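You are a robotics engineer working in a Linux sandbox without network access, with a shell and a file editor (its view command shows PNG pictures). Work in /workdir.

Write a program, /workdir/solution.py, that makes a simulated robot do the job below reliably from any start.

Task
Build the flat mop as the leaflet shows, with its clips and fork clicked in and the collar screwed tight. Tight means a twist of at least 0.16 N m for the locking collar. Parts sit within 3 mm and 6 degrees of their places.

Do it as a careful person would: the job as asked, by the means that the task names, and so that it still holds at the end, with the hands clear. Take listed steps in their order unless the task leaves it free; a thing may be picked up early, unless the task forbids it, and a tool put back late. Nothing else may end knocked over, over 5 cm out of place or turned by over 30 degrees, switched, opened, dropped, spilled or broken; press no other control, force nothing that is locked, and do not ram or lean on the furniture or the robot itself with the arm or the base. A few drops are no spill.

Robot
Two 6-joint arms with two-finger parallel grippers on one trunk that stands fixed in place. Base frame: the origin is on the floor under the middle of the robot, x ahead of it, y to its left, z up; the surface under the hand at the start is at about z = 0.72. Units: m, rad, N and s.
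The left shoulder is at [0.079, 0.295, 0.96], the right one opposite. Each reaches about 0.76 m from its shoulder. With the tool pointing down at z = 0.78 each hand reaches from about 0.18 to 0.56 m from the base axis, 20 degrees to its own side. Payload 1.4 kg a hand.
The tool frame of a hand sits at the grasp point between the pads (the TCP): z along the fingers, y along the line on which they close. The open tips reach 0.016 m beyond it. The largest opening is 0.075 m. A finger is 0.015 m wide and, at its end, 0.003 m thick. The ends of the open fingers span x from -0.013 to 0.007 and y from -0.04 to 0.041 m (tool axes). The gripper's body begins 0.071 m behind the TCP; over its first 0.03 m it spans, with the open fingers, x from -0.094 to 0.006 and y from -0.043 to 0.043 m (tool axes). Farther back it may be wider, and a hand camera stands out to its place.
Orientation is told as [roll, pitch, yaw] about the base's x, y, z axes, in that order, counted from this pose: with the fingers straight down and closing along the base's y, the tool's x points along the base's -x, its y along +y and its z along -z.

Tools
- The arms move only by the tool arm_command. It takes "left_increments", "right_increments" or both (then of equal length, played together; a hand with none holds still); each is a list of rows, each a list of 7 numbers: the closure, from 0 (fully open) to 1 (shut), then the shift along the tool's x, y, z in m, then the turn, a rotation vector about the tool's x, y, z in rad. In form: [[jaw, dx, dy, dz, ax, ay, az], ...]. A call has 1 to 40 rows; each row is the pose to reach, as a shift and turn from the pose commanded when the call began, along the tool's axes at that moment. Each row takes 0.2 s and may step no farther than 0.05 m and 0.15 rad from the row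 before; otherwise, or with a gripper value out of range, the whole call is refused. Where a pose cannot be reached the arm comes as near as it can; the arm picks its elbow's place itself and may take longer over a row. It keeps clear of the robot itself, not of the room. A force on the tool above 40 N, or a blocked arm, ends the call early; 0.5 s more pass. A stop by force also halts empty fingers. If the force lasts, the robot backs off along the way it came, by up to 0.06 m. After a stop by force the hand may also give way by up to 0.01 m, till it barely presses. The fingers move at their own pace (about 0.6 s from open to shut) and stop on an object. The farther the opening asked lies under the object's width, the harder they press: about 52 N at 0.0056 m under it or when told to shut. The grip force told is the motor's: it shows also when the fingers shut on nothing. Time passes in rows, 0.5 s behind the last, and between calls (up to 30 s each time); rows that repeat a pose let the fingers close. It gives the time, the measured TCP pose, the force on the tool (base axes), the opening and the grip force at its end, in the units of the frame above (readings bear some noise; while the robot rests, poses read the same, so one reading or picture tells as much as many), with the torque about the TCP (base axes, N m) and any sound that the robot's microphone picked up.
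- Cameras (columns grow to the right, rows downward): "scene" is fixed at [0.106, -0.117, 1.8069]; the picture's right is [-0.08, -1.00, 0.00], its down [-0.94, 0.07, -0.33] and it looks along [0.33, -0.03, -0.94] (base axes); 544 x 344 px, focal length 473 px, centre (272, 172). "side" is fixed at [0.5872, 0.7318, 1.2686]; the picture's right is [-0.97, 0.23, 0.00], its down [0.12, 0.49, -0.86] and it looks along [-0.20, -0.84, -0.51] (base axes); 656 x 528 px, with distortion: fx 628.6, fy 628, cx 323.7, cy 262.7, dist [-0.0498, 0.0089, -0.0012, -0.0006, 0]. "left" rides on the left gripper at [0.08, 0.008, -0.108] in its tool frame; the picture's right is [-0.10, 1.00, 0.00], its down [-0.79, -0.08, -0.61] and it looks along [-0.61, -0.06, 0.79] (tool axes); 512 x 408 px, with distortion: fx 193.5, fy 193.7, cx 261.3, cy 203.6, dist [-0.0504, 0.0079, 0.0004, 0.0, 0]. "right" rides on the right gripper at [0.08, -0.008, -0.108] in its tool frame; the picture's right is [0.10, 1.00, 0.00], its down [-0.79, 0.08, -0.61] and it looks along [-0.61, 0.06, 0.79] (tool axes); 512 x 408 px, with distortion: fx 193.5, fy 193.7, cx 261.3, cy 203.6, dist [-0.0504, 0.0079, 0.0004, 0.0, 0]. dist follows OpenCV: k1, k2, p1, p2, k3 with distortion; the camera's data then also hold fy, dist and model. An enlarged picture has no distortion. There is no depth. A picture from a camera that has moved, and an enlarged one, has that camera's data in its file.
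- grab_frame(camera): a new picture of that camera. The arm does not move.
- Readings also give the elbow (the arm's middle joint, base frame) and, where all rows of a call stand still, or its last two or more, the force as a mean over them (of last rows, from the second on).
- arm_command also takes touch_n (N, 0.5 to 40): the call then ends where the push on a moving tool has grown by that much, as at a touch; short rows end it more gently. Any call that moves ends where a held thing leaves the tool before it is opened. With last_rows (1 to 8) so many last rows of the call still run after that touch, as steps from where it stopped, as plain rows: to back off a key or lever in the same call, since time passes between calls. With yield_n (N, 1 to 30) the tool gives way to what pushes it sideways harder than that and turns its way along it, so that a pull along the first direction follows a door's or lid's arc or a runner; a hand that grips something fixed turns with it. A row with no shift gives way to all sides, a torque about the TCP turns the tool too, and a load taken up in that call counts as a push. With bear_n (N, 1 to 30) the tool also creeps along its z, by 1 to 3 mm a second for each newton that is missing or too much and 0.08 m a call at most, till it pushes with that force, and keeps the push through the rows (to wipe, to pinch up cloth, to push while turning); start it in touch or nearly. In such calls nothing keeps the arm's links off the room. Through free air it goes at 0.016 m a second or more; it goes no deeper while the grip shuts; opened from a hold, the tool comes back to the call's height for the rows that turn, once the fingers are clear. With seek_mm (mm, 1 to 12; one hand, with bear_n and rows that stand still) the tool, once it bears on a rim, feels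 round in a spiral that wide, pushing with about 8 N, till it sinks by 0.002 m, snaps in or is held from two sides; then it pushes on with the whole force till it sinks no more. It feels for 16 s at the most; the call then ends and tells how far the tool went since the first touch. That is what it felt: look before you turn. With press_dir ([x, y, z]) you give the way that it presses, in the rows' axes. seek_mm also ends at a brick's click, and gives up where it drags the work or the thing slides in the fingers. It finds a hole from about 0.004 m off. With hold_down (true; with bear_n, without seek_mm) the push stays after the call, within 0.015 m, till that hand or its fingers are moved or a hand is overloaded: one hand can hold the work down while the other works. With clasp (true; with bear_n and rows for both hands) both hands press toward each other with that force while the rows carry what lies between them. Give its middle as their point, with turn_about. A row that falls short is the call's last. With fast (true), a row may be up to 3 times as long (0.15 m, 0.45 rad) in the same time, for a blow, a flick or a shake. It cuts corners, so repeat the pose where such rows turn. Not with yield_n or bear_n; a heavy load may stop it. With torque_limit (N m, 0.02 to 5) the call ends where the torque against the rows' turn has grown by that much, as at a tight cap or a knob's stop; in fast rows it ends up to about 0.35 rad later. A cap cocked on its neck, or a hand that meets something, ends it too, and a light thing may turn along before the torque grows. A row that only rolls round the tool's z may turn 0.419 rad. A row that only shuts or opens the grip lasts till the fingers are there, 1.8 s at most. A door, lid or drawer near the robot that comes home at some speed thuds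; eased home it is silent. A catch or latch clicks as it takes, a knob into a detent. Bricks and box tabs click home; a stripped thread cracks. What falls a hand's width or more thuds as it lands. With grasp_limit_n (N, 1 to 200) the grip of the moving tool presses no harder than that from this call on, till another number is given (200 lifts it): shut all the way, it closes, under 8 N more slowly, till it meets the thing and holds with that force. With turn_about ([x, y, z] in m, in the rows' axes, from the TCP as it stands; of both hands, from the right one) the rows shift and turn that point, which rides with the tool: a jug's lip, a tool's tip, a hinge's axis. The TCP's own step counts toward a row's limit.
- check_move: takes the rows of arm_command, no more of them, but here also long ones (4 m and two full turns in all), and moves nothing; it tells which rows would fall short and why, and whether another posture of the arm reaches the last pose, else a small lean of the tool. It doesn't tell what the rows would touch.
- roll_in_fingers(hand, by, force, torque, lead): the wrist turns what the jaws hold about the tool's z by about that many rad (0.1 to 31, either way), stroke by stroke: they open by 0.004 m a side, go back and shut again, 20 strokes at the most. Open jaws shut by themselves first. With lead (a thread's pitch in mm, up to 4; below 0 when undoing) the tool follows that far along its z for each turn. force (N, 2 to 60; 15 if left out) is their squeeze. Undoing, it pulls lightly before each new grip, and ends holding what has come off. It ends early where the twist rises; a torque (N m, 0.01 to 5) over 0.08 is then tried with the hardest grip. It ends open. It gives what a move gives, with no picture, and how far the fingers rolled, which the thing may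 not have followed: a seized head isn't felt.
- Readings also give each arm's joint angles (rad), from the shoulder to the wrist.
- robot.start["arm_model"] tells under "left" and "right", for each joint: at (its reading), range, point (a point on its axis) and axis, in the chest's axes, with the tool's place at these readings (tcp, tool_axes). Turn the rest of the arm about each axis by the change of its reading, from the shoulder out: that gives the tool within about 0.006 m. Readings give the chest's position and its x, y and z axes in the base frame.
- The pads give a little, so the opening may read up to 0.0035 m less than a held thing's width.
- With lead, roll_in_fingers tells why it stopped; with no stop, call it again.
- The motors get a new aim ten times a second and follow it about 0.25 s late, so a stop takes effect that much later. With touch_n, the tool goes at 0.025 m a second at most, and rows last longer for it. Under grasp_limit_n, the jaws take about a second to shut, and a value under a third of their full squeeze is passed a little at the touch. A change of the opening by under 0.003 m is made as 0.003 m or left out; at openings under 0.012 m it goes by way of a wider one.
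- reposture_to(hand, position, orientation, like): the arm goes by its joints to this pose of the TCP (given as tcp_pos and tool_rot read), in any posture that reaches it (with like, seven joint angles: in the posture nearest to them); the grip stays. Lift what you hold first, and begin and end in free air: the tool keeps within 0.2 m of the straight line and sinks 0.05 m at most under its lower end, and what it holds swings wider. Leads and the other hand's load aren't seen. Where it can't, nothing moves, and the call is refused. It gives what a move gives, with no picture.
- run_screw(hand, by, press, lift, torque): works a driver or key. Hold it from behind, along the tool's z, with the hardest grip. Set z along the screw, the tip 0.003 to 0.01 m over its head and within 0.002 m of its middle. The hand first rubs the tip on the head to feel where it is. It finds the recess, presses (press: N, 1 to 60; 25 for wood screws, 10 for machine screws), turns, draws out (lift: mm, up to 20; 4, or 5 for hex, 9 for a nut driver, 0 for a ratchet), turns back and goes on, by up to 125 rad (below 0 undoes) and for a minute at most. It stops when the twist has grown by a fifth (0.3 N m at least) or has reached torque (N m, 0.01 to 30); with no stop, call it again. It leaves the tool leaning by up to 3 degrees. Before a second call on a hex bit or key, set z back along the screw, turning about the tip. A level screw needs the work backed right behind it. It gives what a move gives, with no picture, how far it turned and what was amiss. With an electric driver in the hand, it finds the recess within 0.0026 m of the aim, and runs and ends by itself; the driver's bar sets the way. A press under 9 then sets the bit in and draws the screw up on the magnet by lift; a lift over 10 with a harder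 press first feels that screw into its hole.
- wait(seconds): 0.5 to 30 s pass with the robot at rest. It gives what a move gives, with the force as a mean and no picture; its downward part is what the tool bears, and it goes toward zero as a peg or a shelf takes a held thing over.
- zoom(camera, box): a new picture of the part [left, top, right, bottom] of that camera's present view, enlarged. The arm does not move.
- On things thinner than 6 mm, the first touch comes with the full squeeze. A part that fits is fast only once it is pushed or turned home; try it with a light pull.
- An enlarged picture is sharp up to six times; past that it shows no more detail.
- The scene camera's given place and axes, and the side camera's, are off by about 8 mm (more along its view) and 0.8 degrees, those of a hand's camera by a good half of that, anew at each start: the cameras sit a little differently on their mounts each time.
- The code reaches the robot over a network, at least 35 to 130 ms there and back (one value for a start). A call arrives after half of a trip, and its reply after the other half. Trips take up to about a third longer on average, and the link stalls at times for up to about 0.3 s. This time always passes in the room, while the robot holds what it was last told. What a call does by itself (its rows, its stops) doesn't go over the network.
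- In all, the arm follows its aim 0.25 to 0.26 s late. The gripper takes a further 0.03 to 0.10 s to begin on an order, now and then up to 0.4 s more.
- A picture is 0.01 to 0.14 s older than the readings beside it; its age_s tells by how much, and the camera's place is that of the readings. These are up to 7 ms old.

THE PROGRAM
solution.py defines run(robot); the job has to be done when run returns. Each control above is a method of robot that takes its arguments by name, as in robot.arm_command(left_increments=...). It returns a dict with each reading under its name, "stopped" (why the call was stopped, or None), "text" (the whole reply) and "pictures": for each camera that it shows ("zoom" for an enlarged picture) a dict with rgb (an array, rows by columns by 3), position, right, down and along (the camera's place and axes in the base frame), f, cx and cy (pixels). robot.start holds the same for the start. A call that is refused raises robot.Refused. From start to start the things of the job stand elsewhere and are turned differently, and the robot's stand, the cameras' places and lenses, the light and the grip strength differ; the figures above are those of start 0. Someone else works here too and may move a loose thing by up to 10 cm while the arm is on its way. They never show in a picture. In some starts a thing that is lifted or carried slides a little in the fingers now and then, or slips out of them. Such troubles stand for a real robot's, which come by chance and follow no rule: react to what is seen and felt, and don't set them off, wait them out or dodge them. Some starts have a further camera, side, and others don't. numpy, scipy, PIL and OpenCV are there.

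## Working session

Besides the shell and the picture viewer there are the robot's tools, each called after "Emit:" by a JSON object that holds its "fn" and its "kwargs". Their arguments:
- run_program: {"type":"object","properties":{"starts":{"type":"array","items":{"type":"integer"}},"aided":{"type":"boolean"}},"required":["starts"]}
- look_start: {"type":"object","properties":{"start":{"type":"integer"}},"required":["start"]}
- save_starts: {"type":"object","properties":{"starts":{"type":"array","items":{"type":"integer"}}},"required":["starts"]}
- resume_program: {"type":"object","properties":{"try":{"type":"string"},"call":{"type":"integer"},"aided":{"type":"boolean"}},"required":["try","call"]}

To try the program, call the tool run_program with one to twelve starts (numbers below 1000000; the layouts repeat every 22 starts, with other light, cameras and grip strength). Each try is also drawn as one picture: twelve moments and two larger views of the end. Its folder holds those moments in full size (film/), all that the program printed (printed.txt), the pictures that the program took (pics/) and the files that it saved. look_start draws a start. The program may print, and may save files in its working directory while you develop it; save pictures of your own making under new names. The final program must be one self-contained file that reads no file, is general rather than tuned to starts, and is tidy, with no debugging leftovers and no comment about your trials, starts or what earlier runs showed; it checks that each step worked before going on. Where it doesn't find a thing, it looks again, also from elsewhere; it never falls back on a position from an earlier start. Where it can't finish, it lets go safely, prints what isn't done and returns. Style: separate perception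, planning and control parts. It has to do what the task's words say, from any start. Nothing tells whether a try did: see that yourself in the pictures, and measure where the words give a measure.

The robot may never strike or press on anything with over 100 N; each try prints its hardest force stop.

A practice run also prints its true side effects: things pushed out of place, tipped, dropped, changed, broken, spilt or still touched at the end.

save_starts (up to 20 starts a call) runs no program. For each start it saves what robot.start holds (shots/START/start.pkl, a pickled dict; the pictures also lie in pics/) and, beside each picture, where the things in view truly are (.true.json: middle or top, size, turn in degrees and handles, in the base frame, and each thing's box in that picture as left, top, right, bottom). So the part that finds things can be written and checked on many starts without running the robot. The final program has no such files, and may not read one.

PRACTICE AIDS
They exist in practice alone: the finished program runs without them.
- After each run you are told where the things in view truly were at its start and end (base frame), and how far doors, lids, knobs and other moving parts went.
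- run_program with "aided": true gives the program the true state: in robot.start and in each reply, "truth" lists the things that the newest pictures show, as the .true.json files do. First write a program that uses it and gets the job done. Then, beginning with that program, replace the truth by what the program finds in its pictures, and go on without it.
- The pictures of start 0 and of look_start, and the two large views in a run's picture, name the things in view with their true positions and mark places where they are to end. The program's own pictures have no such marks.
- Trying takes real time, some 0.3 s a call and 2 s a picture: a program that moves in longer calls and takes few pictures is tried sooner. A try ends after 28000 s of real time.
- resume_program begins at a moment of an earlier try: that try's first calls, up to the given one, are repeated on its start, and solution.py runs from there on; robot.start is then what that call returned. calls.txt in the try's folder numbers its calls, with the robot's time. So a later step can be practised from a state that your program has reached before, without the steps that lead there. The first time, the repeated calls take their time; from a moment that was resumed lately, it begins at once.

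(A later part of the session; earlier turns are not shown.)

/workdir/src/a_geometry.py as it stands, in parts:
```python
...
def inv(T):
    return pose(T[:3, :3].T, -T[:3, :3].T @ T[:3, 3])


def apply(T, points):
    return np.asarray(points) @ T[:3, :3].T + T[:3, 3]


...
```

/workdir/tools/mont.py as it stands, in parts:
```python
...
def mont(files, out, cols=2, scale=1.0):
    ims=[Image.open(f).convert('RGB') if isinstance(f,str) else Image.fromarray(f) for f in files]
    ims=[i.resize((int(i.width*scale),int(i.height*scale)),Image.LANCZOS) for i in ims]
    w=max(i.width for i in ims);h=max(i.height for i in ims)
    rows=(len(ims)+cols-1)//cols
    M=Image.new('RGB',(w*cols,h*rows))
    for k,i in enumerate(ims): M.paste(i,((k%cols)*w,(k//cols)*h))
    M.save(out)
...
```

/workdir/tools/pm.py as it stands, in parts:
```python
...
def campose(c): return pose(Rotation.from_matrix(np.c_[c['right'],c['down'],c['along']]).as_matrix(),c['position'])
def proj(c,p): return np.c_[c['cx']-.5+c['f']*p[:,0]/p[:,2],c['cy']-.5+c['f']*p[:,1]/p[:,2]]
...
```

```bash
cd /workdir; cat tools/lab.py; cat tools/pm.py; cat tools/mont.py; cat tools/show.py
```

```text
import numpy as np, pickle
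from scipy.spatial.transform import Rotation as Rot
R0=np.diag([-1.,1,-1])
def T_(R,p):
    T=np.eye(4);T[:3,:3]=R;T[:3,3]=p;return T
def rpy(v): return Rot.from_euler('xyz',v).as_matrix()@R0
def torpy(R): return Rot.from_matrix(R@R0).as_euler('xyz')
def tool(p,yaw=0,tilt=0,roll=0):
    return T_(Rot.from_euler('z',yaw,degrees=True).as_matrix()@Rot.from_euler('y',-tilt,degrees=True).as_matrix()@R0@Rot.from_euler('z',roll,degrees=True).as_matrix(),p)
class Lab:
    def __init__(s,robot):
        s.r=robot; s.last=robot.start; s.log=[]
        s.cmd={h:s.meas(h) for h in ('left','right')}; s.jaw={'left':0,'right':0}
    def meas(s,h): return T_(rpy(s.last[h+'_tool_rot']),s.last[h+'_tcp_pos'])
    def rec(s,r,tag):
        if 'left_tcp_pos' in r: s.last=r
        s.log.append(dict(tag=tag,cmd={k:v.copy() for k,v in s.cmd.items()},r=r)); return r
    def rows(s,h,T,step=0.03,astep=0.1,hold=0):
        D=np.linalg.inv(s.cmd[h])@T; rv=Rot.from_matrix(D[:3,:3]).as_rotvec()
        n=int(max(1,np.ceil(np.linalg.norm(D[:3,3])/step),np.ceil(np.linalg.norm(rv)/astep)))
        rows=[[s.jaw[h],*(D[:3,3]*k/n),*(rv*k/n)] for k in range(1,n+1)]
        return [[float(x) for x in r] for r in rows+[rows[-1]]*hold]
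    def go(s,h,T,tag='',step=0.03,astep=0.1,hold=0,**kw):
        r=s.r.arm_command(**{h+'_increments':s.rows(h,T,step,astep,hold)},**kw); s.cmd[h]=T.copy(); return s.rec(r,tag)
    def rep(s,h,T,tag='',**kw):
        r=s.r.reposture_to(hand=h,position=[float(x) for x in T[:3,3]],orientation=[float(x) for x in torpy(T[:3,:3])],**kw); s.cmd[h]=T.copy(); return s.rec(r,tag)
    def zoom(s,cam,box,tag=''): return s.rec(s.r.zoom(camera=cam,box=[int(x) for x in box]),tag)
    def grab(s,cam,tag=''): return s.rec(s.r.grab_frame(camera=cam),tag)
    def err(s,h):
        M=s.meas(h);C=s.cmd[h]
        return np.round((M[:3,3]-C[:3,3])*1000,1),np.round(np.degrees(Rot.from_matrix(M[:3,:3]@C[:3,:3].T).as_rotvec()),2)
    def save(s): pickle.dump((s.r.start,s.log),open('log.pkl','wb'))
def truth(r,name):
    return [t for t in r['truth'] if t['name']==name]
CAM={'left':np.array([0.08,0.008,-0.108]),'right':np.array([0.08,-0.008,-0.108])}
def look(L,h,p,d,yaw,tilt,size,tag,up=0.0):
    T=tool([0,0,0],yaw,tilt); a=-CAM[h]/np.linalg.norm(CAM[h])
    T[:3,3]=np.array(p)-T[:3,:3]@(a*d+np.array([up,0,0]))
    r=L.go(h,T)
    if r['stopped'] or 'out of reach' in r['text']: print(tag,r['stopped'],r['text'][-300:])
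    c=L.r.start['pictures'][h]; M=L.meas(h)
    S=T_(rpy(L.r.start[h+'_tool_rot']),L.r.start[h+'_tcp_pos'])
    C=M@np.linalg.inv(S)@T_(np.c_[c['right'],c['down'],c['along']],c['position'])
    v=C[:3,:3].T@(np.array(p)-C[:3,3]); u=c['cx']+c['f']*v[0]/v[2]; w=c['cy']+c['f']*v[1]/v[2]; s=c['f']*size/v[2]/2
    return L.zoom(h,[max(0,u-s*1.25),max(0,w-s),min(512,u+s*1.25),min(408,w+s)],tag)
# parametric models for measuring (mm)
import sys; sys.path.insert(0,'/workdir/src')
from a_geometry import *
class M:
    def __init__(s): s.P=[];s.T=[];s.sol=[];s.cones=[]
    def line(s,a,b,n=10):
        a=np.array(a)*MM;b=np.array(b)*MM; t=(np.arange(n)+.5)/n*.8+.1
        s.P.append(a+t[:,None]*(b-a)); s.T.append(np.tile(unit(b-a),(n,1)))
    def circ(s,r,z,F=np.eye(4),n=36,start=0,sweep=2*np.pi):
        p=ring(r*MM,z*MM,n,start,sweep); s.P.append(apply(F,p)); s.T.append(unit(np.cross(Z,p*[1,1,0]))@F[:3,:3].T)
    def boxe(s,lo,hi,n=10,solid=True,skip=()):
        for ax in range(3):
            for k in itertools.product((0,1),repeat=2):
                a=list(lo);b=list(lo);b[ax]=hi[ax];o=[i for i in range(3) if i!=ax]
                if any((o[j],k[j]) in skip for j in (0,1)): continue
                for i,kk in zip(o,k): a[i]=b[i]=(lo,hi)[kk][i]
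                s.line(a,b,n)
        if solid: s.sol.append(lambda: box(np.array(lo)*MM,np.array(hi)*MM))
    def cyl(s,r,z0,z1,F=np.eye(4),n=10,solid=True,r1=None):
        s.cones.append((r*MM,z0*MM,z1*MM,F,n))
        if solid: s.sol.append(lambda: drum([(r*MM,z0*MM),(r*MM,z1*MM)],F))
    def samples(s,eye):
        P=list(s.P);T=list(s.T)
        for r,z0,z1,F,n in s.cones:
            e=apply(inv(F),eye); d=np.hypot(e[0],e[1]); a=np.arccos(min(1,r/d))
            for sg in(-1,1):
                h=heading(e)+sg*a; t=(np.arange(n)+.5)/n*.8+.1
                P.append(apply(F,np.c_[np.full(n,r*np.cos(h)),np.full(n,r*np.sin(h)),z0+t*(z1-z0)])); T.append(np.tile(F[:3,2],(n,1)))
        return np.vstack(P),np.vstack(T)
FX=lambda z: pose(rot(Y*np.pi/2),[0,0,z*MM])
def plate(d):
    m=M(); L,W,r=d['L']/2,d['W']/2,d['rc']
    for z in (0,-d['h']):
        for s in(-1,1): m.line([-L+r,s*W,z],[L-r,s*W,z],40); m.line([s*L,-W+r,z],[s*L,W-r,z],14)
        for k,(sx,sy) in enumerate(((1,1),(-1,1),(-1,-1),(1,-1))): m.circ(r,z,shift([sx*(L-r)*MM,sy*(W-r)*MM,0]),5,k*np.pi/2,np.pi/2)
    for sx in(-1,1):
        for sy in(-1,1): m.circ(d['hr'],0,shift([sx*d['hx']*MM,sy*d['hy']*MM,0]),20)
    a,b=d['ra']/2,d['rb']/2
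    for s in(-1,1): m.line([-a,s*b,0],[a,s*b,0],10); m.line([s*a,-b,0],[s*a,b,0],10)
    m.sol.append(lambda: Solid(np.vstack([ring(r*MM,z*MM,16)+[sx*(L-r)*MM,sy*(W-r)*MM,0] for z in(0,-d['h']) for sx in(-1,1) for sy in(-1,1)])))
    return m
def clip(d):
    m=M(); m.circ(d['rs'],0); m.cyl(d['rs'],0,d['z1']); m.circ(d['R'],d['z1'],n=60); m.cyl(d['R'],d['z1'],d['z2']); m.circ(d['R'],d['z2'],n=60); m.circ(d['rt'],d['z3'],n=60)
    m.sol.append(lambda: drum([(d['R']*MM,d['z2']*MM),(d['rt']*MM,d['z3']*MM)])); return m
def pin(d):
    m=M(); h=d['w']/2; m.boxe([-d['hl'],-h,-d['hh']/2],[0,h,d['hh']/2]); m.cyl(d['r'],0,d['l'],FX(0),20); m.circ(d['r'],d['l'],FX(0),12); m.circ(d['rt'],d['lt'],FX(0),8); return m
def fork(d):
    m=M(); a,b=d['a']/2,d['b']/2; m.boxe([-a,-b,0],[a,b,d['h']])
    for s in(-1,1):
        x0,x1=sorted((s*d['xi'],s*d['xo']))
        m.boxe([x0,-d['ew'],d['h']],[x1,d['ew'],d['eh']],6,skip=((2,0),(2,1)))
        m.cyl(d['er'],x0,x1,FX(d['az']),5)
        for x in(x0,x1): m.circ(d['er'],x,FX(d['az']),24,np.pi/2,np.pi); m.circ(d['hr'],x,FX(d['az']),16)
        y0,y1=sorted((s*d['yi'],s*d['yo']))
        m.boxe([-d['wx'],y0,d['h']],[d['wx'],y1,d['wh']],8,skip=((2,0),))
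    return m
def socket(d):
    m=M(); a,b=d['a']/2,d['b']/2; m.boxe([-a,-b,0],[a,b,d['z1']],skip=((2,1),))
    for s in(-1,1): m.circ(d['hr'],s*a,FX(d['az']),16)
    m.cyl(d['R'],d['z1'],d['z2']); m.circ(d['R'],d['z1']); m.circ(d['R'],d['z2']); m.cyl(d['rt'],d['z2'],d['H']); m.circ(d['ro'],d['H']); m.circ(d['ri'],d['H']); return m
def collar(d):
    m=M(); m.cyl(d['R'],0,d['z1']); m.circ(d['Rb'],0,n=60); m.circ(d['Rb'],d['z1'],n=60); m.cyl(d['rt'],d['z1'],d['H']); m.circ(d['rt'],d['H'],n=60); m.circ(d['ri'],d['H'],n=40); return m
DIM=dict(plate=dict(L=259.3,W=94.6,rc=12,h=11.1,hr=7.6,hx=95,hy=23,ra=44.6,rb=34.4),
 clip=dict(rs=7,z1=9,R=14,z2=17,rt=12,z3=19),
 pin=dict(w=16,hh=16,hl=24,r=2.5,l=44,rt=1,lt=46),
 fork=dict(a=43,b=32.4,h=14,xi=12.6,xo=21.5,ew=10.8,eh=26,er=11,az=33,hr=3.7,yi=14,yo=16.6,wx=12.7,wh=19.4),
 socket=dict(a=22,b=24,z1=33,hr=3.1,az=18,R=16,z2=61,rt=14.3,H=78,ro=14,ri=11.7),
 collar=dict(R=19.5,Rb=19,z1=20,rt=17.8,H=27,ri=11.7))
MAKE=dict(plate=plate,clip=clip,pin=pin,fork=fork,socket=socket,collar=collar)
def campose(c): return pose(Rotation.from_matrix(np.c_[c['right'],c['down'],c['along']]).as_matrix(),c['position'])
def proj(c,p): return np.c_[c['cx']-.5+c['f']*p[:,0]/p[:,2],c['cy']-.5+c['f']*p[:,1]/p[:,2]]
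def vis(m,T,c):
    eye=inv(T)[:3,3]; P,Tn=m.samples(eye); ok=np.ones(len(P),bool)
    if not hasattr(m,'S'): m.S=[s() for s in m.sol]
    for s in m.S: ok&=~s.crossed(eye,P,-0.08*MM)
    u=proj(c,apply(T,P)); t=proj(c,apply(T,P+Tn*1e-4))-u; ok&=np.linalg.norm(t,axis=1)>0.2*1e-4*c['f']/T[2,3]; t=unit(t)
    h,w=c['rgb'].shape[:2]; ok&=(u[:,0]>3)&(u[:,1]>3)&(u[:,0]<w-4)&(u[:,1]<h-4)
    return P,u,t,ok
def search(c,u,t,R):
    if 'im' not in c: c['im']=cv2.GaussianBlur(c['rgb'].astype(np.float32),(0,0),0.8)
    n=np.c_[-t[:,1],t[:,0]]; k=np.arange(-R-2,R+3); pr=0
    for o in(-3,-1.5,0,1.5,3):
        g=(u+o*t)[:,None]+k[None,:,None]*n[:,None]; pr=pr+cv2.remap(c['im'],g[...,0].astype('f4'),g[...,1].astype('f4'),cv2.INTER_LINEAR,borderMode=cv2.BORDER_REPLICATE)/5
    G=np.linalg.norm(pr[:,2:]-pr[:,:-2],axis=2); lum=pr[:,1:-1].mean(2)+15
    g=G[:,1:-1]; pk=(g>=G[:,:-2])&(g>G[:,2:]); kk=k[2:-2]
    sc=np.where(pk,np.minimum(g/lum[:,1:-1],0.3)*np.exp(-(kk/R)**2),0); j=sc.argmax(1); i=np.arange(len(u))
    a,b,cc=G[i,j],G[i,j+1],G[i,j+2]; off=kk[j]+np.clip(0.5*(a-cc)/np.minimum(a-2*b+cc,-1e-6),-.5,.5)
    w=np.clip((b-3)/8,0,1)*(sc[i,j]>0)
    return u+off[:,None]*n,n,w
def fit(m,T,c,Rs=(20,14,10,8,6,4,3,3),pri=(0.02,0.1)):
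    T0=T.copy(); W0=np.diag([1/pri[0]**2]*3+[1/pri[1]**2]*3)
    for R in Rs:
        P,u,t,ok=vis(m,T,c); P=P[ok]; q,n,w=search(c,u[ok],t[ok],R)
        for it in range(4):
            p=apply(T,P); r=((q-proj(c,p))*n).sum(1); s=max(R/4,0.5); ww=w/(1+(r/s)**2)**2/s**2
            g=np.c_[n*c['f']/p[:,2:],-(n*p[:,:2]).sum(1)*c['f']/p[:,2]**2]; J=np.c_[g,np.cross(p-T[:3,3],g)]
            T=nudge(T,np.linalg.solve(J.T@(J*ww[:,None])/10+W0,J.T@(ww*r)/10+W0@gap(T,T0)))
    return T,(w*(np.abs(r)<1.2)).sum()/len(w)
def overlay(m,T,c,g=0.6):
    im=((c['rgb']/255.)**g*255).astype(np.uint8).copy(); P,u,t,ok=vis(m,T,c)
    for p in u[ok]: cv2.circle(im,(int(round(p[0])),int(round(p[1]))),1,(0,255,0) ,-1)
    return im
def multi(m,T,c,n=30,sp=0.006,sr=0.03,Rs=(20,14,10,8,6,4,3,3)):
    rng=np.random.default_rng(0); best=None
    for k in range(n):
        r=fit(m,nudge(T,np.r_[rng.normal(size=3)*sp,rng.normal(size=3)*sr]*(k>0)),c,Rs)
        if best is None or r[1]>best[1]: best=r
    return best
def bundle(name,d,views,fixed,iters=6,Rs=(5,5,4,3,3,3)):
    from scipy.optimize import least_squares
    d=dict(d); keys=[k for k in d if k not in fixed]; Ts=[v[1] for v in views]; d0=dict(d)
    for R in Rs:
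        m=MAKE[name](d); obs=[]
        for (c,_),T in zip(views,Ts):
            P,u,t,ok=vis(m,T,c); obs.append((ok,*search(c,u[ok],t[ok],R)))
        def res(x):
            dd=dict(d); dd.update(zip(keys,x[:len(keys)])); mm=MAKE[name](dd); o=[np.array([(dd[k]-d0[k])*0.5 for k in keys])]
            for i,((c,_),T,(ok,q,n,w)) in enumerate(zip(views,Ts,obs)):
                T=nudge(T,x[len(keys)+6*i:][:6]*[MM,MM,MM,DEG,DEG,DEG]); P,_=mm.samples(inv(T)[:3,3])
                o.append(((q-proj(c,apply(T,P[ok])))*n).sum(1)*np.sqrt(w))
            return np.concatenate(o)
        x=least_squares(res,np.r_[[d[k] for k in keys],np.zeros(6*len(views))],loss='cauchy',f_scale=R/5,max_nfev=12).x
        d.update(zip(keys,x[:len(keys)])); Ts=[nudge(T,x[len(keys)+6*i:][:6]*[MM,MM,MM,DEG,DEG,DEG]) for i,T in enumerate(Ts)]
    return d,Ts
import sys
from PIL import Image
def mont(files, out, cols=2, scale=1.0):
    ims=[Image.open(f).convert('RGB') if isinstance(f,str) else Image.fromarray(f) for f in files]
    ims=[i.resize((int(i.width*scale),int(i.height*scale)),Image.LANCZOS) for i in ims]
    w=max(i.width for i in ims);h=max(i.height for i in ims)
    rows=(len(ims)+cols-1)//cols
    M=Image.new('RGB',(w*cols,h*rows))
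    for k,i in enumerate(ims): M.paste(i,((k%cols)*w,(k//cols)*h))
    M.save(out)
if __name__=='__main__':
    mont(sys.argv[4:],sys.argv[1],int(sys.argv[2]),float(sys.argv[3]))
import sys,pickle,numpy as np
sys.path.insert(0,'/workdir/tools'); from mont import mont
run,tags,cols,scale=sys.argv[1],sys.argv[2].split(','),int(sys.argv[3]),float(sys.argv[4])
g=float(sys.argv[5]) if len(sys.argv)>5 else 0.6
st,log=pickle.load(open(run+'/log.pkl','rb'))
ims=[(np.clip(list(l['r']['pictures'].values())[0]['rgb']/255.,0,1)**g*255).astype(np.uint8) for l in log if l['tag'] in tags and l['r'].get('pictures')]
mont(ims,'/workdir/view/a.png',cols,scale)
```

View /workdir/start0/pics/000_scene.png

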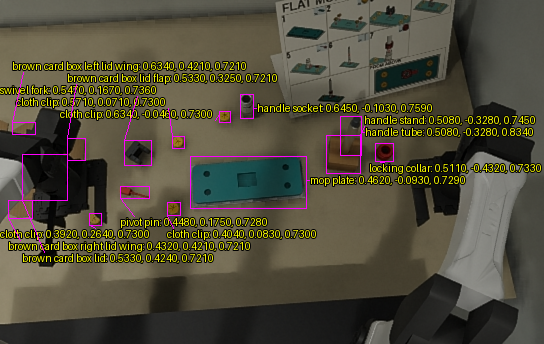

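View /workdir/start0/pics/000_side.png

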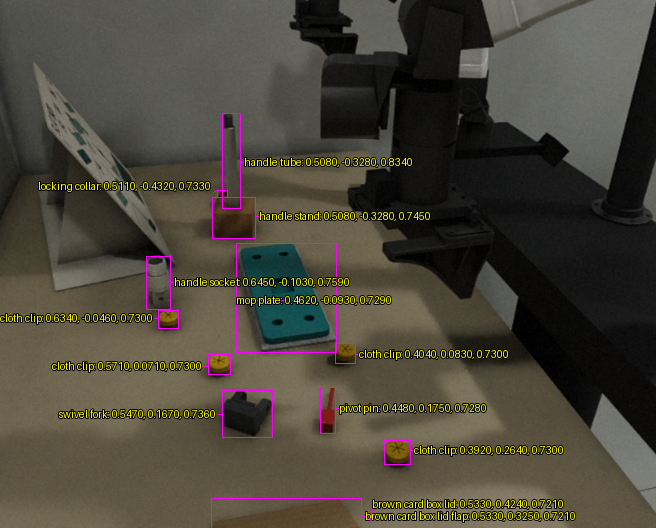

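```bash
cd /workdir; cat solution.py; ls shots/0 shots/0/pics; cat shots/0/pics/*scene*.true.json | head -c 3500; ls runs/006_start0 runs/006_start0/pics | head -60
```

```text
"""Builds the flat mop with two arms: clips, fork, socket, pin, tube and collar.

The file has four parts: geometry and part models, perception, planning and control.
Poses are 4 x 4 matrices; units are m, rad, N and s.
"""
import itertools
from dataclasses import dataclass, field

import cv2
import numpy as np
from scipy.spatial import ConvexHull
from scipy.spatial.transform import Rotation

MM = 1e-3
DEG = np.pi / 180
X, Y, Z = np.eye(3)
TABLE_Z = 0.72


# =============================================================================
# Geometry
# =============================================================================

def unit(v):
    v = np.asarray(v, float)
    return v / np.maximum(np.linalg.norm(v, axis=-1, keepdims=True), 1e-12)


def rot(vector):
    return cv2.Rodrigues(np.asarray(vector, float))[0]


def rotvec(R):
    return Rotation.from_matrix(R).as_rotvec()


def pose(R=None, p=(0, 0, 0)):
    T = np.eye(4)
    if R is not None:
        T[:3, :3] = R
    T[:3, 3] = p
    return T


def shift(v):
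    return pose(None, v)


def turn(vector, about=(0, 0, 0)):
    R = rot(vector)
    return pose(R, about - R @ about)


def inv(T):
    return pose(T[:3, :3].T, -T[:3, :3].T @ T[:3, 3])


def apply(T, points):
    return np.asarray(points) @ T[:3, :3].T + T[:3, 3]


def nudge(T, step):
    """T shifted by step[:3] and turned about its own origin by step[3:], in the outer axes."""
    return pose(rot(step[3:]) @ T[:3, :3], T[:3, 3] + step[:3])


def gap(A, B):
    """The step that nudges A onto B."""
    return np.r_[B[:3, 3] - A[:3, 3], rotvec(B[:3, :3] @ A[:3, :3].T)]


def between(A, B, share):
    return nudge(A, gap(A, B) * share)


def angle(a, b):
    return np.arccos(np.clip(unit(a) @ unit(b), -1, 1))


def wrap(a, period=2 * np.pi):
    return (a + period / 2) % period - period / 2


def heading(v):
    return np.arctan2(v[1], v[0])


def align(a, b):
    """The least rotation that takes direction a onto b."""
    axis = np.cross(a, b)
    if np.linalg.norm(axis) < 1e-9:
        axis = np.cross(a, X if abs(a[0]) < 0.9 else Y)
    return rot(unit(axis) * angle(a, b))


def frame_along(axis, origin=(0, 0, 0)):
    return pose(align(Z, axis), origin)


class Solid:
    """A convex body, kept as its corners and its bounding planes."""

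    def __init__(self, corners):
        self.corners = np.asarray(corners, float)
        planes = ConvexHull(self.corners).equations
        self.planes = planes[np.unique(np.round(planes, 6), axis=0, return_index=True)[1]]

    def crossed(self, eye, points, margin=0.0):
        """Whether the line of sight from eye to each point runs through the body."""
        height = self.planes[:, :3] @ eye + self.planes[:, 3] - margin
        slope = (points - eye) @ self.planes[:, :3].T
        slope[np.abs(slope) < 1e-12] = 1e-12
        at = -height / slope
        enter = np.where(slope < 0, at, 0).max(axis=1)
        leave = np.where(slope > 0, at, 1).min(axis=1)
        return np.maximum(enter, 0) < np.minimum(leave, 1)

    def distance(self, points):
        """A lower bound of each point's distance from the body; below zero inside."""
        return (points @ self.planes[:, :3].T + self.planes[:, 3]).max(axis=-1)


def box(low, high):
    return Solid(list(itertools.product(*zip(low, high))))


def ring(radius, z, count=20, start=0.0, sweep=2 * np.pi):
    a = start + (np.arange(count) + 0.5) * sweep / count
    return np.c_[radius * np.cos(a), radius * np.sin(a), np.full(count, z)]


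def drum(profile, frame=np.eye(4)):
    """A round convex body about the frame's z from (radius, z) pairs."""
    return Solid(apply(frame, np.vstack([ring(r, z) for r, z in profile])))


# =============================================================================
# The arms' kinematics
# =============================================================================

HANDS = ("left", "right")
ARM_BASE = {"left": np.array([0.06, 0.3, 0.96]), "right": np.array([0.06, -0.3, 0.96])}
TOOL_DOWN = np.diag([-1.0, 1.0, -1.0])
SHOULDER_OUT, UPPER_ARM, FOREARM, FOREARM_BEND = 0.02, 0.264, 0.25224, 0.24017
WRIST_LINK = 0.074
WRIST_IN_TOOL = np.array([-0.044, 0.0, -0.1663])
JOINT_LOW = np.array([-2.58, -1.535, FOREARM_BEND, -1.535, -1.535, -2.059])
JOINT_HIGH = np.array([2.58, 2.059, 3.054, 1.535, 1.535, 2.059])


def tool_pose(p, yaw=0.0, tilt=0.0):
    """Fingers closing level; a positive tilt points them along the yaw with the camera below."""
    return pose(rot(Z * yaw) @ rot(-Y * tilt) @ TOOL_DOWN, p)


def forward(hand, q):
    """The tool's pose, and a point on each joint's axis with that axis."""
    R, p = rot(Z * q[0]), ARM_BASE[hand]
    points, axes = [p], [Z]
    links = (SHOULDER_OUT * X, UPPER_ARM * Z, FOREARM * rot(-Y * FOREARM_BEND)[:, 2], WRIST_LINK * Z, 0 * Z)
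    for link, axis, value in zip(links, (Y, Y, Y, X, Z), q[1:]):
        p = p + R @ link
        points.append(p)
        axes.append(R @ axis)
        R = R @ rot(axis * value)
    return pose(R, p - R @ WRIST_IN_TOOL), np.array(points), np.array(axes)


def inverse(hand, T):
    """Elbow-up joint angles for poses (..., 4, 4), their least room to a limit, and the spare reach."""
    R = T[..., :3, :3]
    wrist = T[..., :3, 3] + R @ WRIST_IN_TOOL - ARM_BASE[hand]
    q0 = np.arctan2(wrist[..., 1], wrist[..., 0])
    out = np.stack([np.cos(q0), np.sin(q0), 0 * q0], axis=-1)
    side = np.stack([-np.sin(q0), np.cos(q0), 0 * q0], axis=-1)
    lateral = np.einsum("...i,...ij->...j", side, R)
    pitch = wrap(np.arctan2((out * R[..., 2]).sum(-1), R[..., 2, 2]) - 2.4) + 2.4
    r = np.hypot(wrist[..., 0], wrist[..., 1]) - SHOULDER_OUT - WRIST_LINK * np.sin(pitch)
    h = wrist[..., 2] - WRIST_LINK * np.cos(pitch)
    span = np.hypot(r, h)
    bend = np.arccos(np.clip((span**2 - UPPER_ARM**2 - FOREARM**2) / (2 * UPPER_ARM * FOREARM), -1, 1))
    q1 = np.arctan2(r, h) - np.arctan2(FOREARM * np.sin(bend), UPPER_ARM + FOREARM * np.cos(bend))
    q2 = bend + FOREARM_BEND
    q = np.stack([q0, q1, q2, pitch - q1 - q2, -np.arcsin(np.clip(lateral[..., 2], -1, 1)),
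                  np.arctan2(lateral[..., 0], lateral[..., 1])], axis=-1)
    room = np.minimum(q - JOINT_LOW, JOINT_HIGH - q)
    return q, np.delete(room, 2, axis=-1).min(axis=-1), np.minimum(UPPER_ARM + FOREARM - span, span - 0.095)
import numpy as np, pickle
from scipy.spatial.transform import Rotation as Rot
R0=np.diag([-1.,1,-1])
def T_(R,p):
    T=np.eye(4);T[:3,:3]=R;T[:3,3]=p;return T
def rpy(v): return Rot.from_euler('xyz',v).as_matrix()@R0
def torpy(R): return Rot.from_matrix(R@R0).as_euler('xyz')
def tool(p,yaw=0,tilt=0,roll=0):
    return T_(Rot.from_euler('z',yaw,degrees=True).as_matrix()@Rot.from_euler('y',-tilt,degrees=True).as_matrix()@R0@Rot.from_euler('z',roll,degrees=True).as_matrix(),p)
class Lab:
    def __init__(s,robot):
        s.r=robot; s.last=robot.start; s.log=[]
        s.cmd={h:s.meas(h) for h in ('left','right')}; s.jaw={'left':0,'right':0}
    def meas(s,h): return T_(rpy(s.last[h+'_tool_rot']),s.last[h+'_tcp_pos'])
    def rec(s,r,tag):
        if 'left_tcp_pos' in r: s.last=r
        s.log.append(dict(tag=tag,cmd={k:v.copy() for k,v in s.cmd.items()},r=r)); return r
    def rows(s,h,T,step=0.03,astep=0.1,hold=0):
        D=np.linalg.inv(s.cmd[h])@T; rv=Rot.from_matrix(D[:3,:3]).as_rotvec()
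        n=int(max(1,np.ceil(np.linalg.norm(D[:3,3])/step),np.ceil(np.linalg.norm(rv)/astep)))
        rows=[[s.jaw[h],*(D[:3,3]*k/n),*(rv*k/n)] for k in range(1,n+1)]
        return [[float(x) for x in r] for r in rows+[rows[-1]]*hold]
    def go(s,h,T,tag='',step=0.03,astep=0.1,hold=0,**kw):
        r=s.r.arm_command(**{h+'_increments':s.rows(h,T,step,astep,hold)},**kw); s.cmd[h]=T.copy(); return s.rec(r,tag)
    def rep(s,h,T,tag='',**kw):
        r=s.r.reposture_to(hand=h,position=[float(x) for x in T[:3,3]],orientation=[float(x) for x in torpy(T[:3,:3])],**kw); s.cmd[h]=T.copy(); return s.rec(r,tag)
    def zoom(s,cam,box,tag=''): return s.rec(s.r.zoom(camera=cam,box=[int(x) for x in box]),tag)
    def grab(s,cam,tag=''): return s.rec(s.r.grab_frame(camera=cam),tag)
    def err(s,h):
        M=s.meas(h);C=s.cmd[h]
        return np.round((M[:3,3]-C[:3,3])*1000,1),np.round(np.degrees(Rot.from_matrix(M[:3,:3]@C[:3,:3].T).as_rotvec()),2)
    def save(s): pickle.dump((s.r.start,s.log),open('log.pkl','wb'))
def truth(r,name):
    return [t for t in r['truth'] if t['name']==name]
CAM={'left':np.array([0.08,0.008,-0.108]),'right':np.array([0.08,-0.008,-0.108])}
def look(L,h,p,d,yaw,tilt,size,tag,up=0.0):
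    T=tool([0,0,0],yaw,tilt); a=-CAM[h]/np.linalg.norm(CAM[h])
    T[:3,3]=np.array(p)-T[:3,:3]@(a*d+np.array([up,0,0]))
    r=L.go(h,T)
    if r['stopped'] or 'out of reach' in r['text']: print(tag,r['stopped'],r['text'][-300:])
    c=L.r.start['pictures'][h]; M=L.meas(h)
    S=T_(rpy(L.r.start[h+'_tool_rot']),L.r.start[h+'_tcp_pos'])
    C=M@np.linalg.inv(S)@T_(np.c_[c['right'],c['down'],c['along']],c['position'])
    v=C[:3,:3].T@(np.array(p)-C[:3,3]); u=c['cx']+c['f']*v[0]/v[2]; w=c['cy']+c['f']*v[1]/v[2]; s=c['f']*size/v[2]/2
    return L.zoom(h,[max(0,u-s*1.25),max(0,w-s),min(512,u+s*1.25),min(408,w+s)],tag)
def run(robot):
    L=Lab(robot)
    try: main(robot,L)
    finally: L.save()
def main(robot,L):
    s=robot.start; rng=np.random.default_rng(1)
    L.go('left',tool([0.2,0.45,1.05],yaw=30)); L.go('right',tool([0.2,-0.45,1.05],yaw=-30))
    r=L.grab('scene'); p=np.array(truth(r,'mop plate')[0]['centre']); tube=np.array(truth(r,'handle tube')[0]['centre'])
    for h in HANDS:
        n=0; home=L.cmd[h].copy(); a=-CAM[h]/np.linalg.norm(CAM[h])
        L.jaw[h]=1
        for _ in range(20000):
            if n>=16: break
            yaw,tilt,d=rng.uniform(-150,150),rng.uniform(-35,35),rng.uniform(0.09,0.2)
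            T=tool([0,0,0],yaw,tilt); T[:3,3]=p-T[:3,:3]@(a*d+np.array([0.07,0,0]))
            q,room,sp=inverse(h,T)
            if room<0.15 or sp<0.015 or T[2,3]<0.84: continue
            q0=inverse(h,L.cmd[h])[0]; ok=True
            for t in np.linspace(0,1,12):
                F=forward(h,q0+(q-q0)*t)[0]; P=apply(F,[[0,0,0],[.09,0,-.12],[-.09,0,-.06],[-.04,0,-.17]])
                if P[:,2].min()<0.83 or ((np.linalg.norm(P[:,:2]-tube[:2],axis=1)<0.09)&(P[:,2]<1.0)).any(): ok=False
            if not ok: continue
            def jgo(q):
                q0=inverse(h,L.cmd[h])[0]; C=L.cmd[h]; m=int(min(38,np.abs(q-q0).sum()/0.09+1)); rows=[]
                for k in range(1,m+1):
                    D=inv(C)@forward(h,q0+(q-q0)*k/m)[0]; rows.append([1.0,*map(float,D[:3,3]),*map(float,rotvec(D[:3,:3]))])
                r=robot.arm_command(**{h+'_increments':rows}); L.cmd[h]=forward(h,q)[0]; L.rec(r,'mv')
                if r['stopped']: print(r['stopped'])
            if np.abs(q-q0).sum()>3: continue
            jgo(q); L.zoom(h,[60,0,452,270],h); n+=1
            if n%4==0:
                for sg in(1,-1):
                    jgo(q+sg*0.04); jgo(q); L.zoom(h,[60,0,452,270],h)
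        for k in range(6):
            r=L.rec(robot.wait(seconds=0.5+k),'wait'); print(r['time'],r[h+'_tcp_pos'],r[h+'_tool_rot'],file=open('creep.txt','a'))
        qh=inverse(h,home)[0]; qm=(qh+inverse(h,L.cmd[h])[0])/2; qm[1]-=0.3
        jgo(qm); jgo(qh)
        r=L.last; print('moved',r['time'],r[h+'_tcp_pos'],r[h+'_tool_rot'],file=open('creep.txt','a'))
        for k in range(6):
            r=L.rec(robot.wait(seconds=0.5+k),'wait'); print(r['time'],r[h+'_tcp_pos'],r[h+'_tool_rot'],file=open('creep.txt','a'))
    L.save()
shots/0:
pics
start.pkl

shots/0/pics:
000_left.json
000_left.png
000_left.true.json
000_right.json
000_right.png
000_right.true.json
000_scene.json
000_scene.png
000_scene.true.json
000_side.json
000_side.png
000_side.true.json
{"time_s": 0.0, "things": [{"name": "mop plate", "centre": [0.462, -0.093, 0.729], "size": [0.272, 0.107, 0.018], "yaw": -89.0, "tilt": 0, "foot_top_z": [0.72, 0.738], "box": [190, 156, 306, 208]}, {"name": "handle socket", "centre": [0.645, -0.103, 0.759], "size": [0.032, 0.032, 0.078], "yaw": 95.0, "tilt": 0, "foot_top_z": [0.72, 0.798], "box": [240, 94, 253, 118]}, {"name": "pivot pin", "centre": [0.448, 0.175, 0.728], "size": [0.07, 0.016, 0.016], "yaw": 70.0, "tilt": 0, "foot_top_z": [0.72, 0.736], "box": [120, 186, 149, 198]}, {"name": "handle tube", "centre": [0.508, -0.328, 0.834], "size": [0.022, 0.022, 0.212], "yaw": -101.0, "tilt": 0, "foot_top_z": [0.728, 0.94], "box": [340, 116, 361, 155]}, {"name": "cloth clip", "centre": [0.404, 0.083, 0.73], "size": [0.028, 0.028, 0.019], "yaw": 164.0, "tilt": 0, "foot_top_z": [0.72, 0.739], "box": [167, 202, 180, 215]}, {"name": "cloth clip", "centre": [0.634, -0.046, 0.73], "size": [0.028, 0.028, 0.019], "yaw": 58.0, "tilt": 0, "foot_top_z": [0.72, 0.739], "box": [219, 111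, 230, 122]}, {"name": "cloth clip", "centre": [0.571, 0.071, 0.73], "size": [0.028, 0.028, 0.019], "yaw": -161.0, "tilt": 0, "foot_top_z": [0.72, 0.739], "box": [172, 136, 184, 148]}, {"name": "cloth clip", "centre": [0.392, 0.264, 0.73], "size": [0.028, 0.028, 0.019], "yaw": -153.0, "tilt": 0, "foot_top_z": [0.72, 0.739], "box": [89, 213, 101, 225]}, {"name": "swivel fork", "centre": [0.547, 0.167, 0.736], "size": [0.043, 0.033, 0.044], "yaw": -36.0, "tilt": 90, "foot_top_z": [0.72, 0.753], "box": [124, 140, 151, 165]}, {"name": "locking collar", "centre": [0.511, -0.432, 0.733], "size": [0.039, 0.039, 0.027], "yaw": 143.0, "tilt": 0, "foot_top_z": [0.72, 0.747], "box": [375, 143, 393, 161]}, {"name": "brown card box lid flap", "centre": [0.533, 0.325, 0.721], "handles": [[0.533, 0.312, 0.721]], "moves": "turns", "axis": [-1.0, 0.0, 0.0], "pivot": [0.533, 0.345, 0.721], "now": 0.0, "shut_open": [90.0, 0.0], "box": [67, 138, 85, 160]}, {"name": "brown card box right lid wing", "centre": [0.432, 0.421, 0.721], "handles": [[0.418, 0.41, 0.721]], "moves": "turns", "axis": [0.0, 1.0, 0.0], "pivot": [0.451, 0.424, 0.721], "now": 0.0, "shut_open": [90.0, 0.0], "box": [8, 200, 32, 218]}, {"name": "handle stand", "centre": [0.508, -0.328, 0.745], "size": [0.07, 0.07, 0.05], "yaw": -101.0, "tilt": 0, "foot_top_z": [0.72, 0.77], "box": [326, 135, 360, 173]}, {"name": "brown card box lid", "centre": [0.533, 0.424, 0.721], "moves": "turns", "axis": [-1.0, 0.0, 0.0], "pivot": [0.533, 0.503, 0.721], "now": 0.0, "shut_open": [90.0, 0.0], "box": [22, 154, 67, 200]}, {"name": "brown card box right back ear", "centre": [0.422, 0.528, 0.721], "handles": [[0.426, 0.507, 0.721]], "moves": "turns", "axis": [-1.0, 0.0, 0.0], "pivot": [0.421, 0.556, 0.721], "now": 0.0, "shut_open": [90.0, 0.0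]}, {"name": "brown card box left lid wing", "centre": [0.634, 0.421, 0.721], "handles": [[0.648, 0.41, 0.721]], "moves": "turns", "axis": [0.0, -1.0, 0.0], "pivot": [0.615, 0.424, 0.721], "now": 0.0, "shut_open": [90.0, 0.0], "box": [12, 122, 35, 134]}]}runs/006_start0:
calls.txt
film
film.png
log.pkl
pics
printed.txt
solution.py

runs/006_start0/pics:
000_left.json
000_left.png
000_right.json
000_right.png
000_scene.json
000_scene.png
000_side.json
000_side.png
002_zoom.json
002_zoom.png
005_zoom.json
005_zoom.png
007_zoom.json
007_zoom.png
011_zoom.json
011_zoom.png
013_zoom.json
013_zoom.png
016_zoom.json
016_zoom.png
018_zoom.json
018_zoom.png
020_zoom.json
020_zoom.png
023_zoom.json
023_zoom.png
025_zoom.json
025_zoom.png
028_zoom.json
028_zoom.png
033_zoom.json
033_zoom.png
036_zoom.json
036_zoom.png
038_zoom.json
038_zoom.png
041_zoom.json
041_zoom.png
043_zoom.json
043_zoom.png
045_zoom.json
045_zoom.png
049_zoom.json
049_zoom.png
051_zoom.json
051_zoom.png
054_zoom.json
054_zoom.png
059_zoom.json
059_zoom.png
```

```bash
cd /workdir; python -c "
import pickle
st,log=pickle.load(open('runs/006_start0/log.pkl','rb'))
print([(i,l['tag'],list(l['r']['pictures'].values())[0]['rgb'].shape) for i,l in enumerate(log) if l['r'].get('pictures')])
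print(st['pictures']['left'].keys())
"; python tools/show.py runs/006_start0 fork,pin,clip,plate,socket,collar,tube 5 0.55; cat runs/006_start0/calls.txt | head -5
```

```text
[(1, 'fork', (410, 512, 3)), (3, 'fork', (410, 512, 3)), (5, 'fork', (410, 512, 3)), (7, 'fork', (410, 512, 3)), (9, 'fork', (410, 512, 3)), (11, 'fork', (410, 512, 3)), (13, 'pin', (410, 512, 3)), (15, 'pin', (410, 512, 3)), (17, 'pin', (410, 512, 3)), (19, 'clip', (410, 512, 3)), (21, 'clip', (410, 512, 3)), (25, 'plate', (410, 512, 3)), (27, 'plate', (410, 512, 3)), (29, 'plate', (410, 512, 3)), (31, 'plate', (410, 512, 3)), (33, 'recess', (410, 512, 3)), (35, 'hole', (410, 512, 3)), (38, 'socket', (410, 512, 3)), (40, 'socket', (410, 512, 3)), (42, 'socket', (410, 512, 3)), (46, 'collar', (410, 512, 3)), (48, 'collar', (410, 512, 3))]
dict_keys(['position', 'right', 'down', 'along', 'f', 'cx', 'cy', 'fy', 'dist', 'model', 'age_s', 'rgb'])
1 2.3 s arm_command
2 2.4 s zoom
3 5.3 s arm_command
4 5.4 s zoom
5 10.2 s arm_command
```

View /workdir/view/a.png

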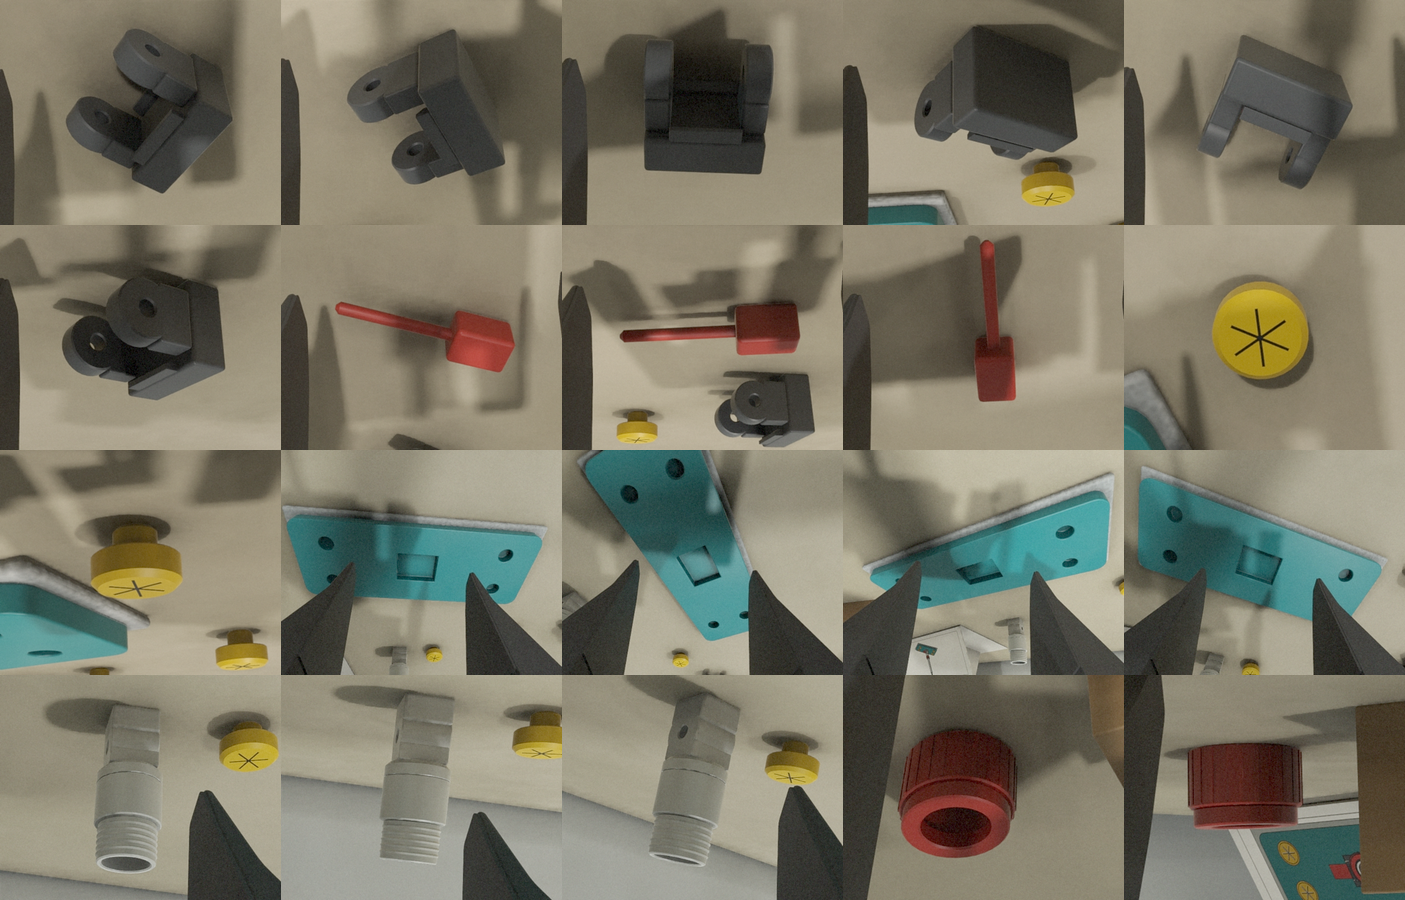

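```bash
cd /workdir; python - <<'E'
import json,glob,collections
for s in range(20):
    names={}
    for f in glob.glob(f'shots/{s}/pics/*.true.json'):
        for t in json.load(open(f))['things']:
            if 'card box' not in t['name']: names[t['name']]=t
    o=[(n,t.get('centre'),t.get('yaw'),t.get('size')) for n,t in names.items() if n not in('mop plate','handle socket','pivot pin','handle tube','cloth clip','swivel fork','locking collar','handle stand')]
    print(s,o)
E
python - <<'E'
import sys; sys.path.insert(0,'/workdir/tools')
from mont import mont
import numpy as np
from PIL import Image
ims=[((np.array(Image.open(f'/workdir/shots/{s}/pics/000_scene.png').convert('RGB'))/255.)**0.7*255).astype(np.uint8) for s in range(20)]
mont(ims,'/workdir/view/a.png',4,0.7)
E
```

```text
0 []
1 []
2 []
3 []
4 [('leaflet', [0.735, -0.418, 0.853], -88.0, [0.42, 0.193, 0.265])]
5 []
6 []
7 []
8 []
9 []
10 []
11 []
12 []
13 []
14 []
15 []
16 []
17 []
18 []
19 []
```

View /workdir/view/a.png

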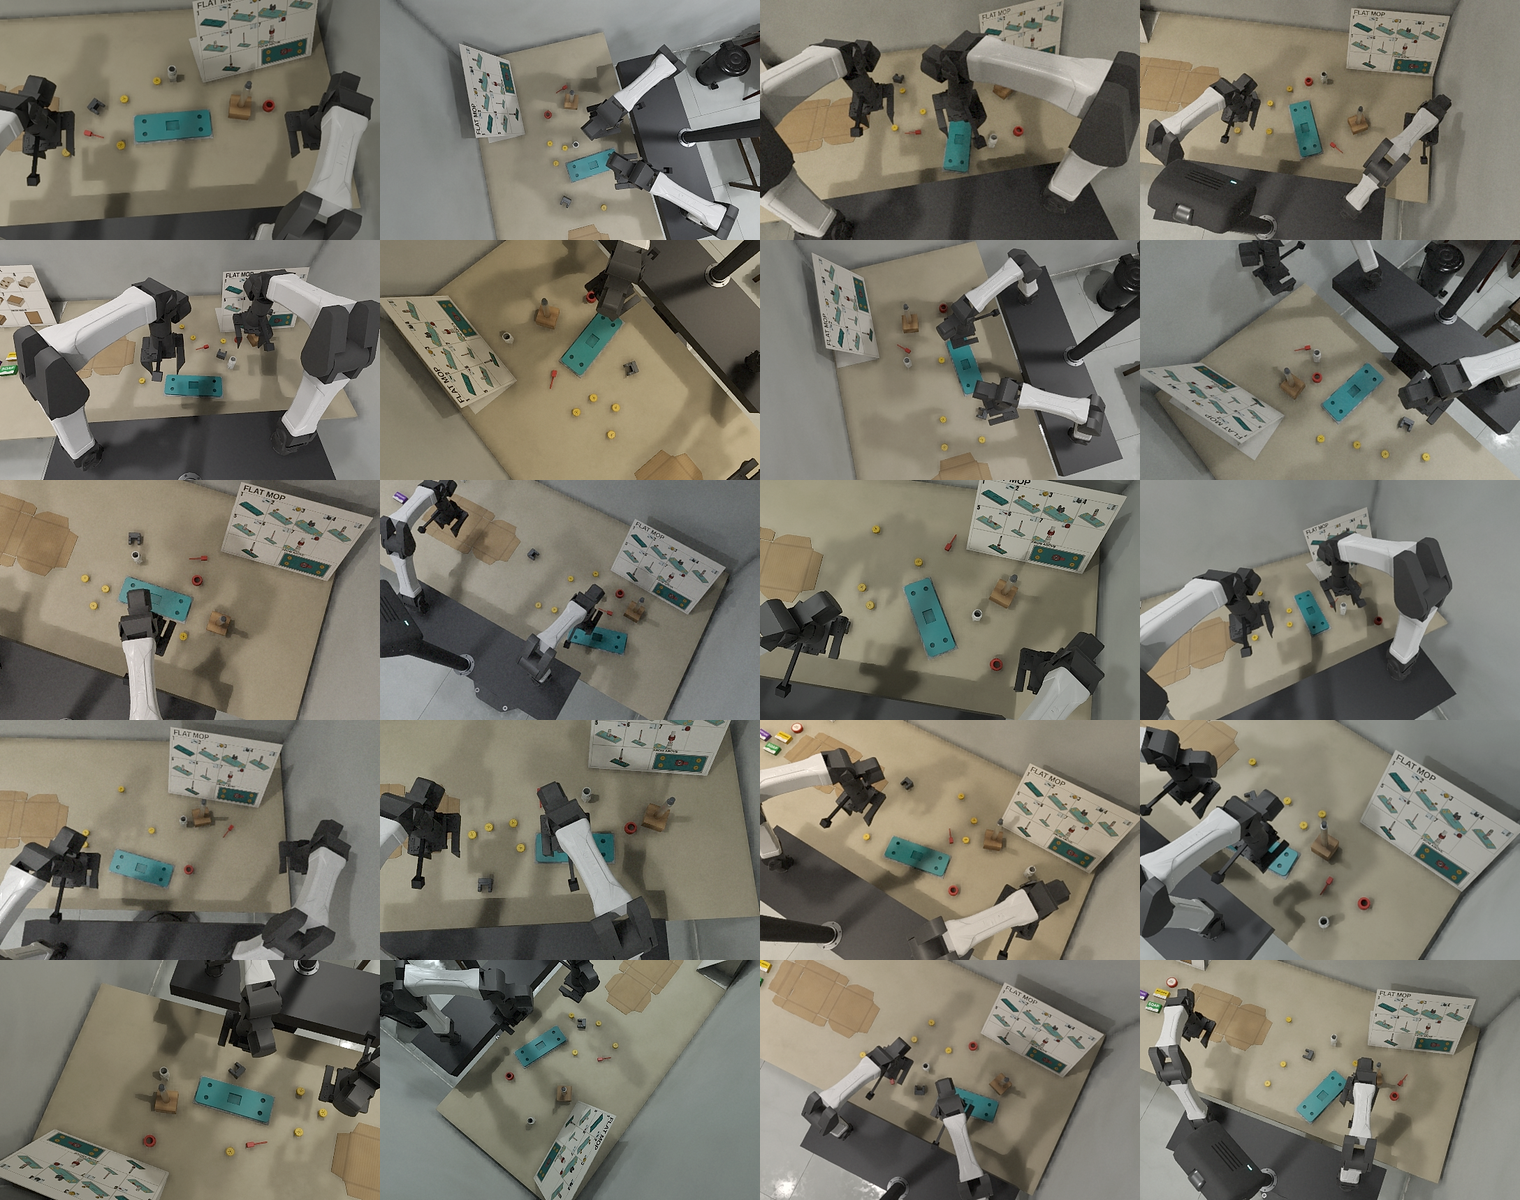

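```bash
cd /workdir; cat > /tmp/ortho.py <<'E'
import sys,pickle; sys.path.insert(0,'/workdir/tools')
from mont import mont
from pm import *
ims=[]
for s in range(20):
    st=pickle.load(open(f'/workdir/shots/{s}/start.pkl','rb')); c=st['pictures']['scene']
    xs=np.arange(1.1,0.0,-0.004); ys=np.arange(0.6,-0.9,-0.004)
    P=np.stack([*np.meshgrid(xs,ys,indexing='ij'),np.full((len(xs),len(ys)),0.72)],-1).reshape(-1,3)
    u=proj(c,apply(inv(campose(c)),P)).reshape(len(xs),len(ys),2).astype('f4')
    im=cv2.remap(((c['rgb']/255.)**0.7*255).astype(np.uint8),u[...,0],u[...,1],cv2.INTER_LINEAR)
    for x in(0.2,0.4,0.6,0.8): im[int((1.1-x)/.004),::3]=(255,0,255)
    for y in(-0.8,-0.6,-0.4,0,0.4): im[::3,int((0.6-y)/.004)]=(255,0,255)
    cv2.putText(im,str(s),(5,20),0,0.7,(255,255,0),2)
    ims.append(im)
mont(ims,'/workdir/view/a.png',4,1)
E
python /tmp/ortho.py
```

```text
(no output)
```

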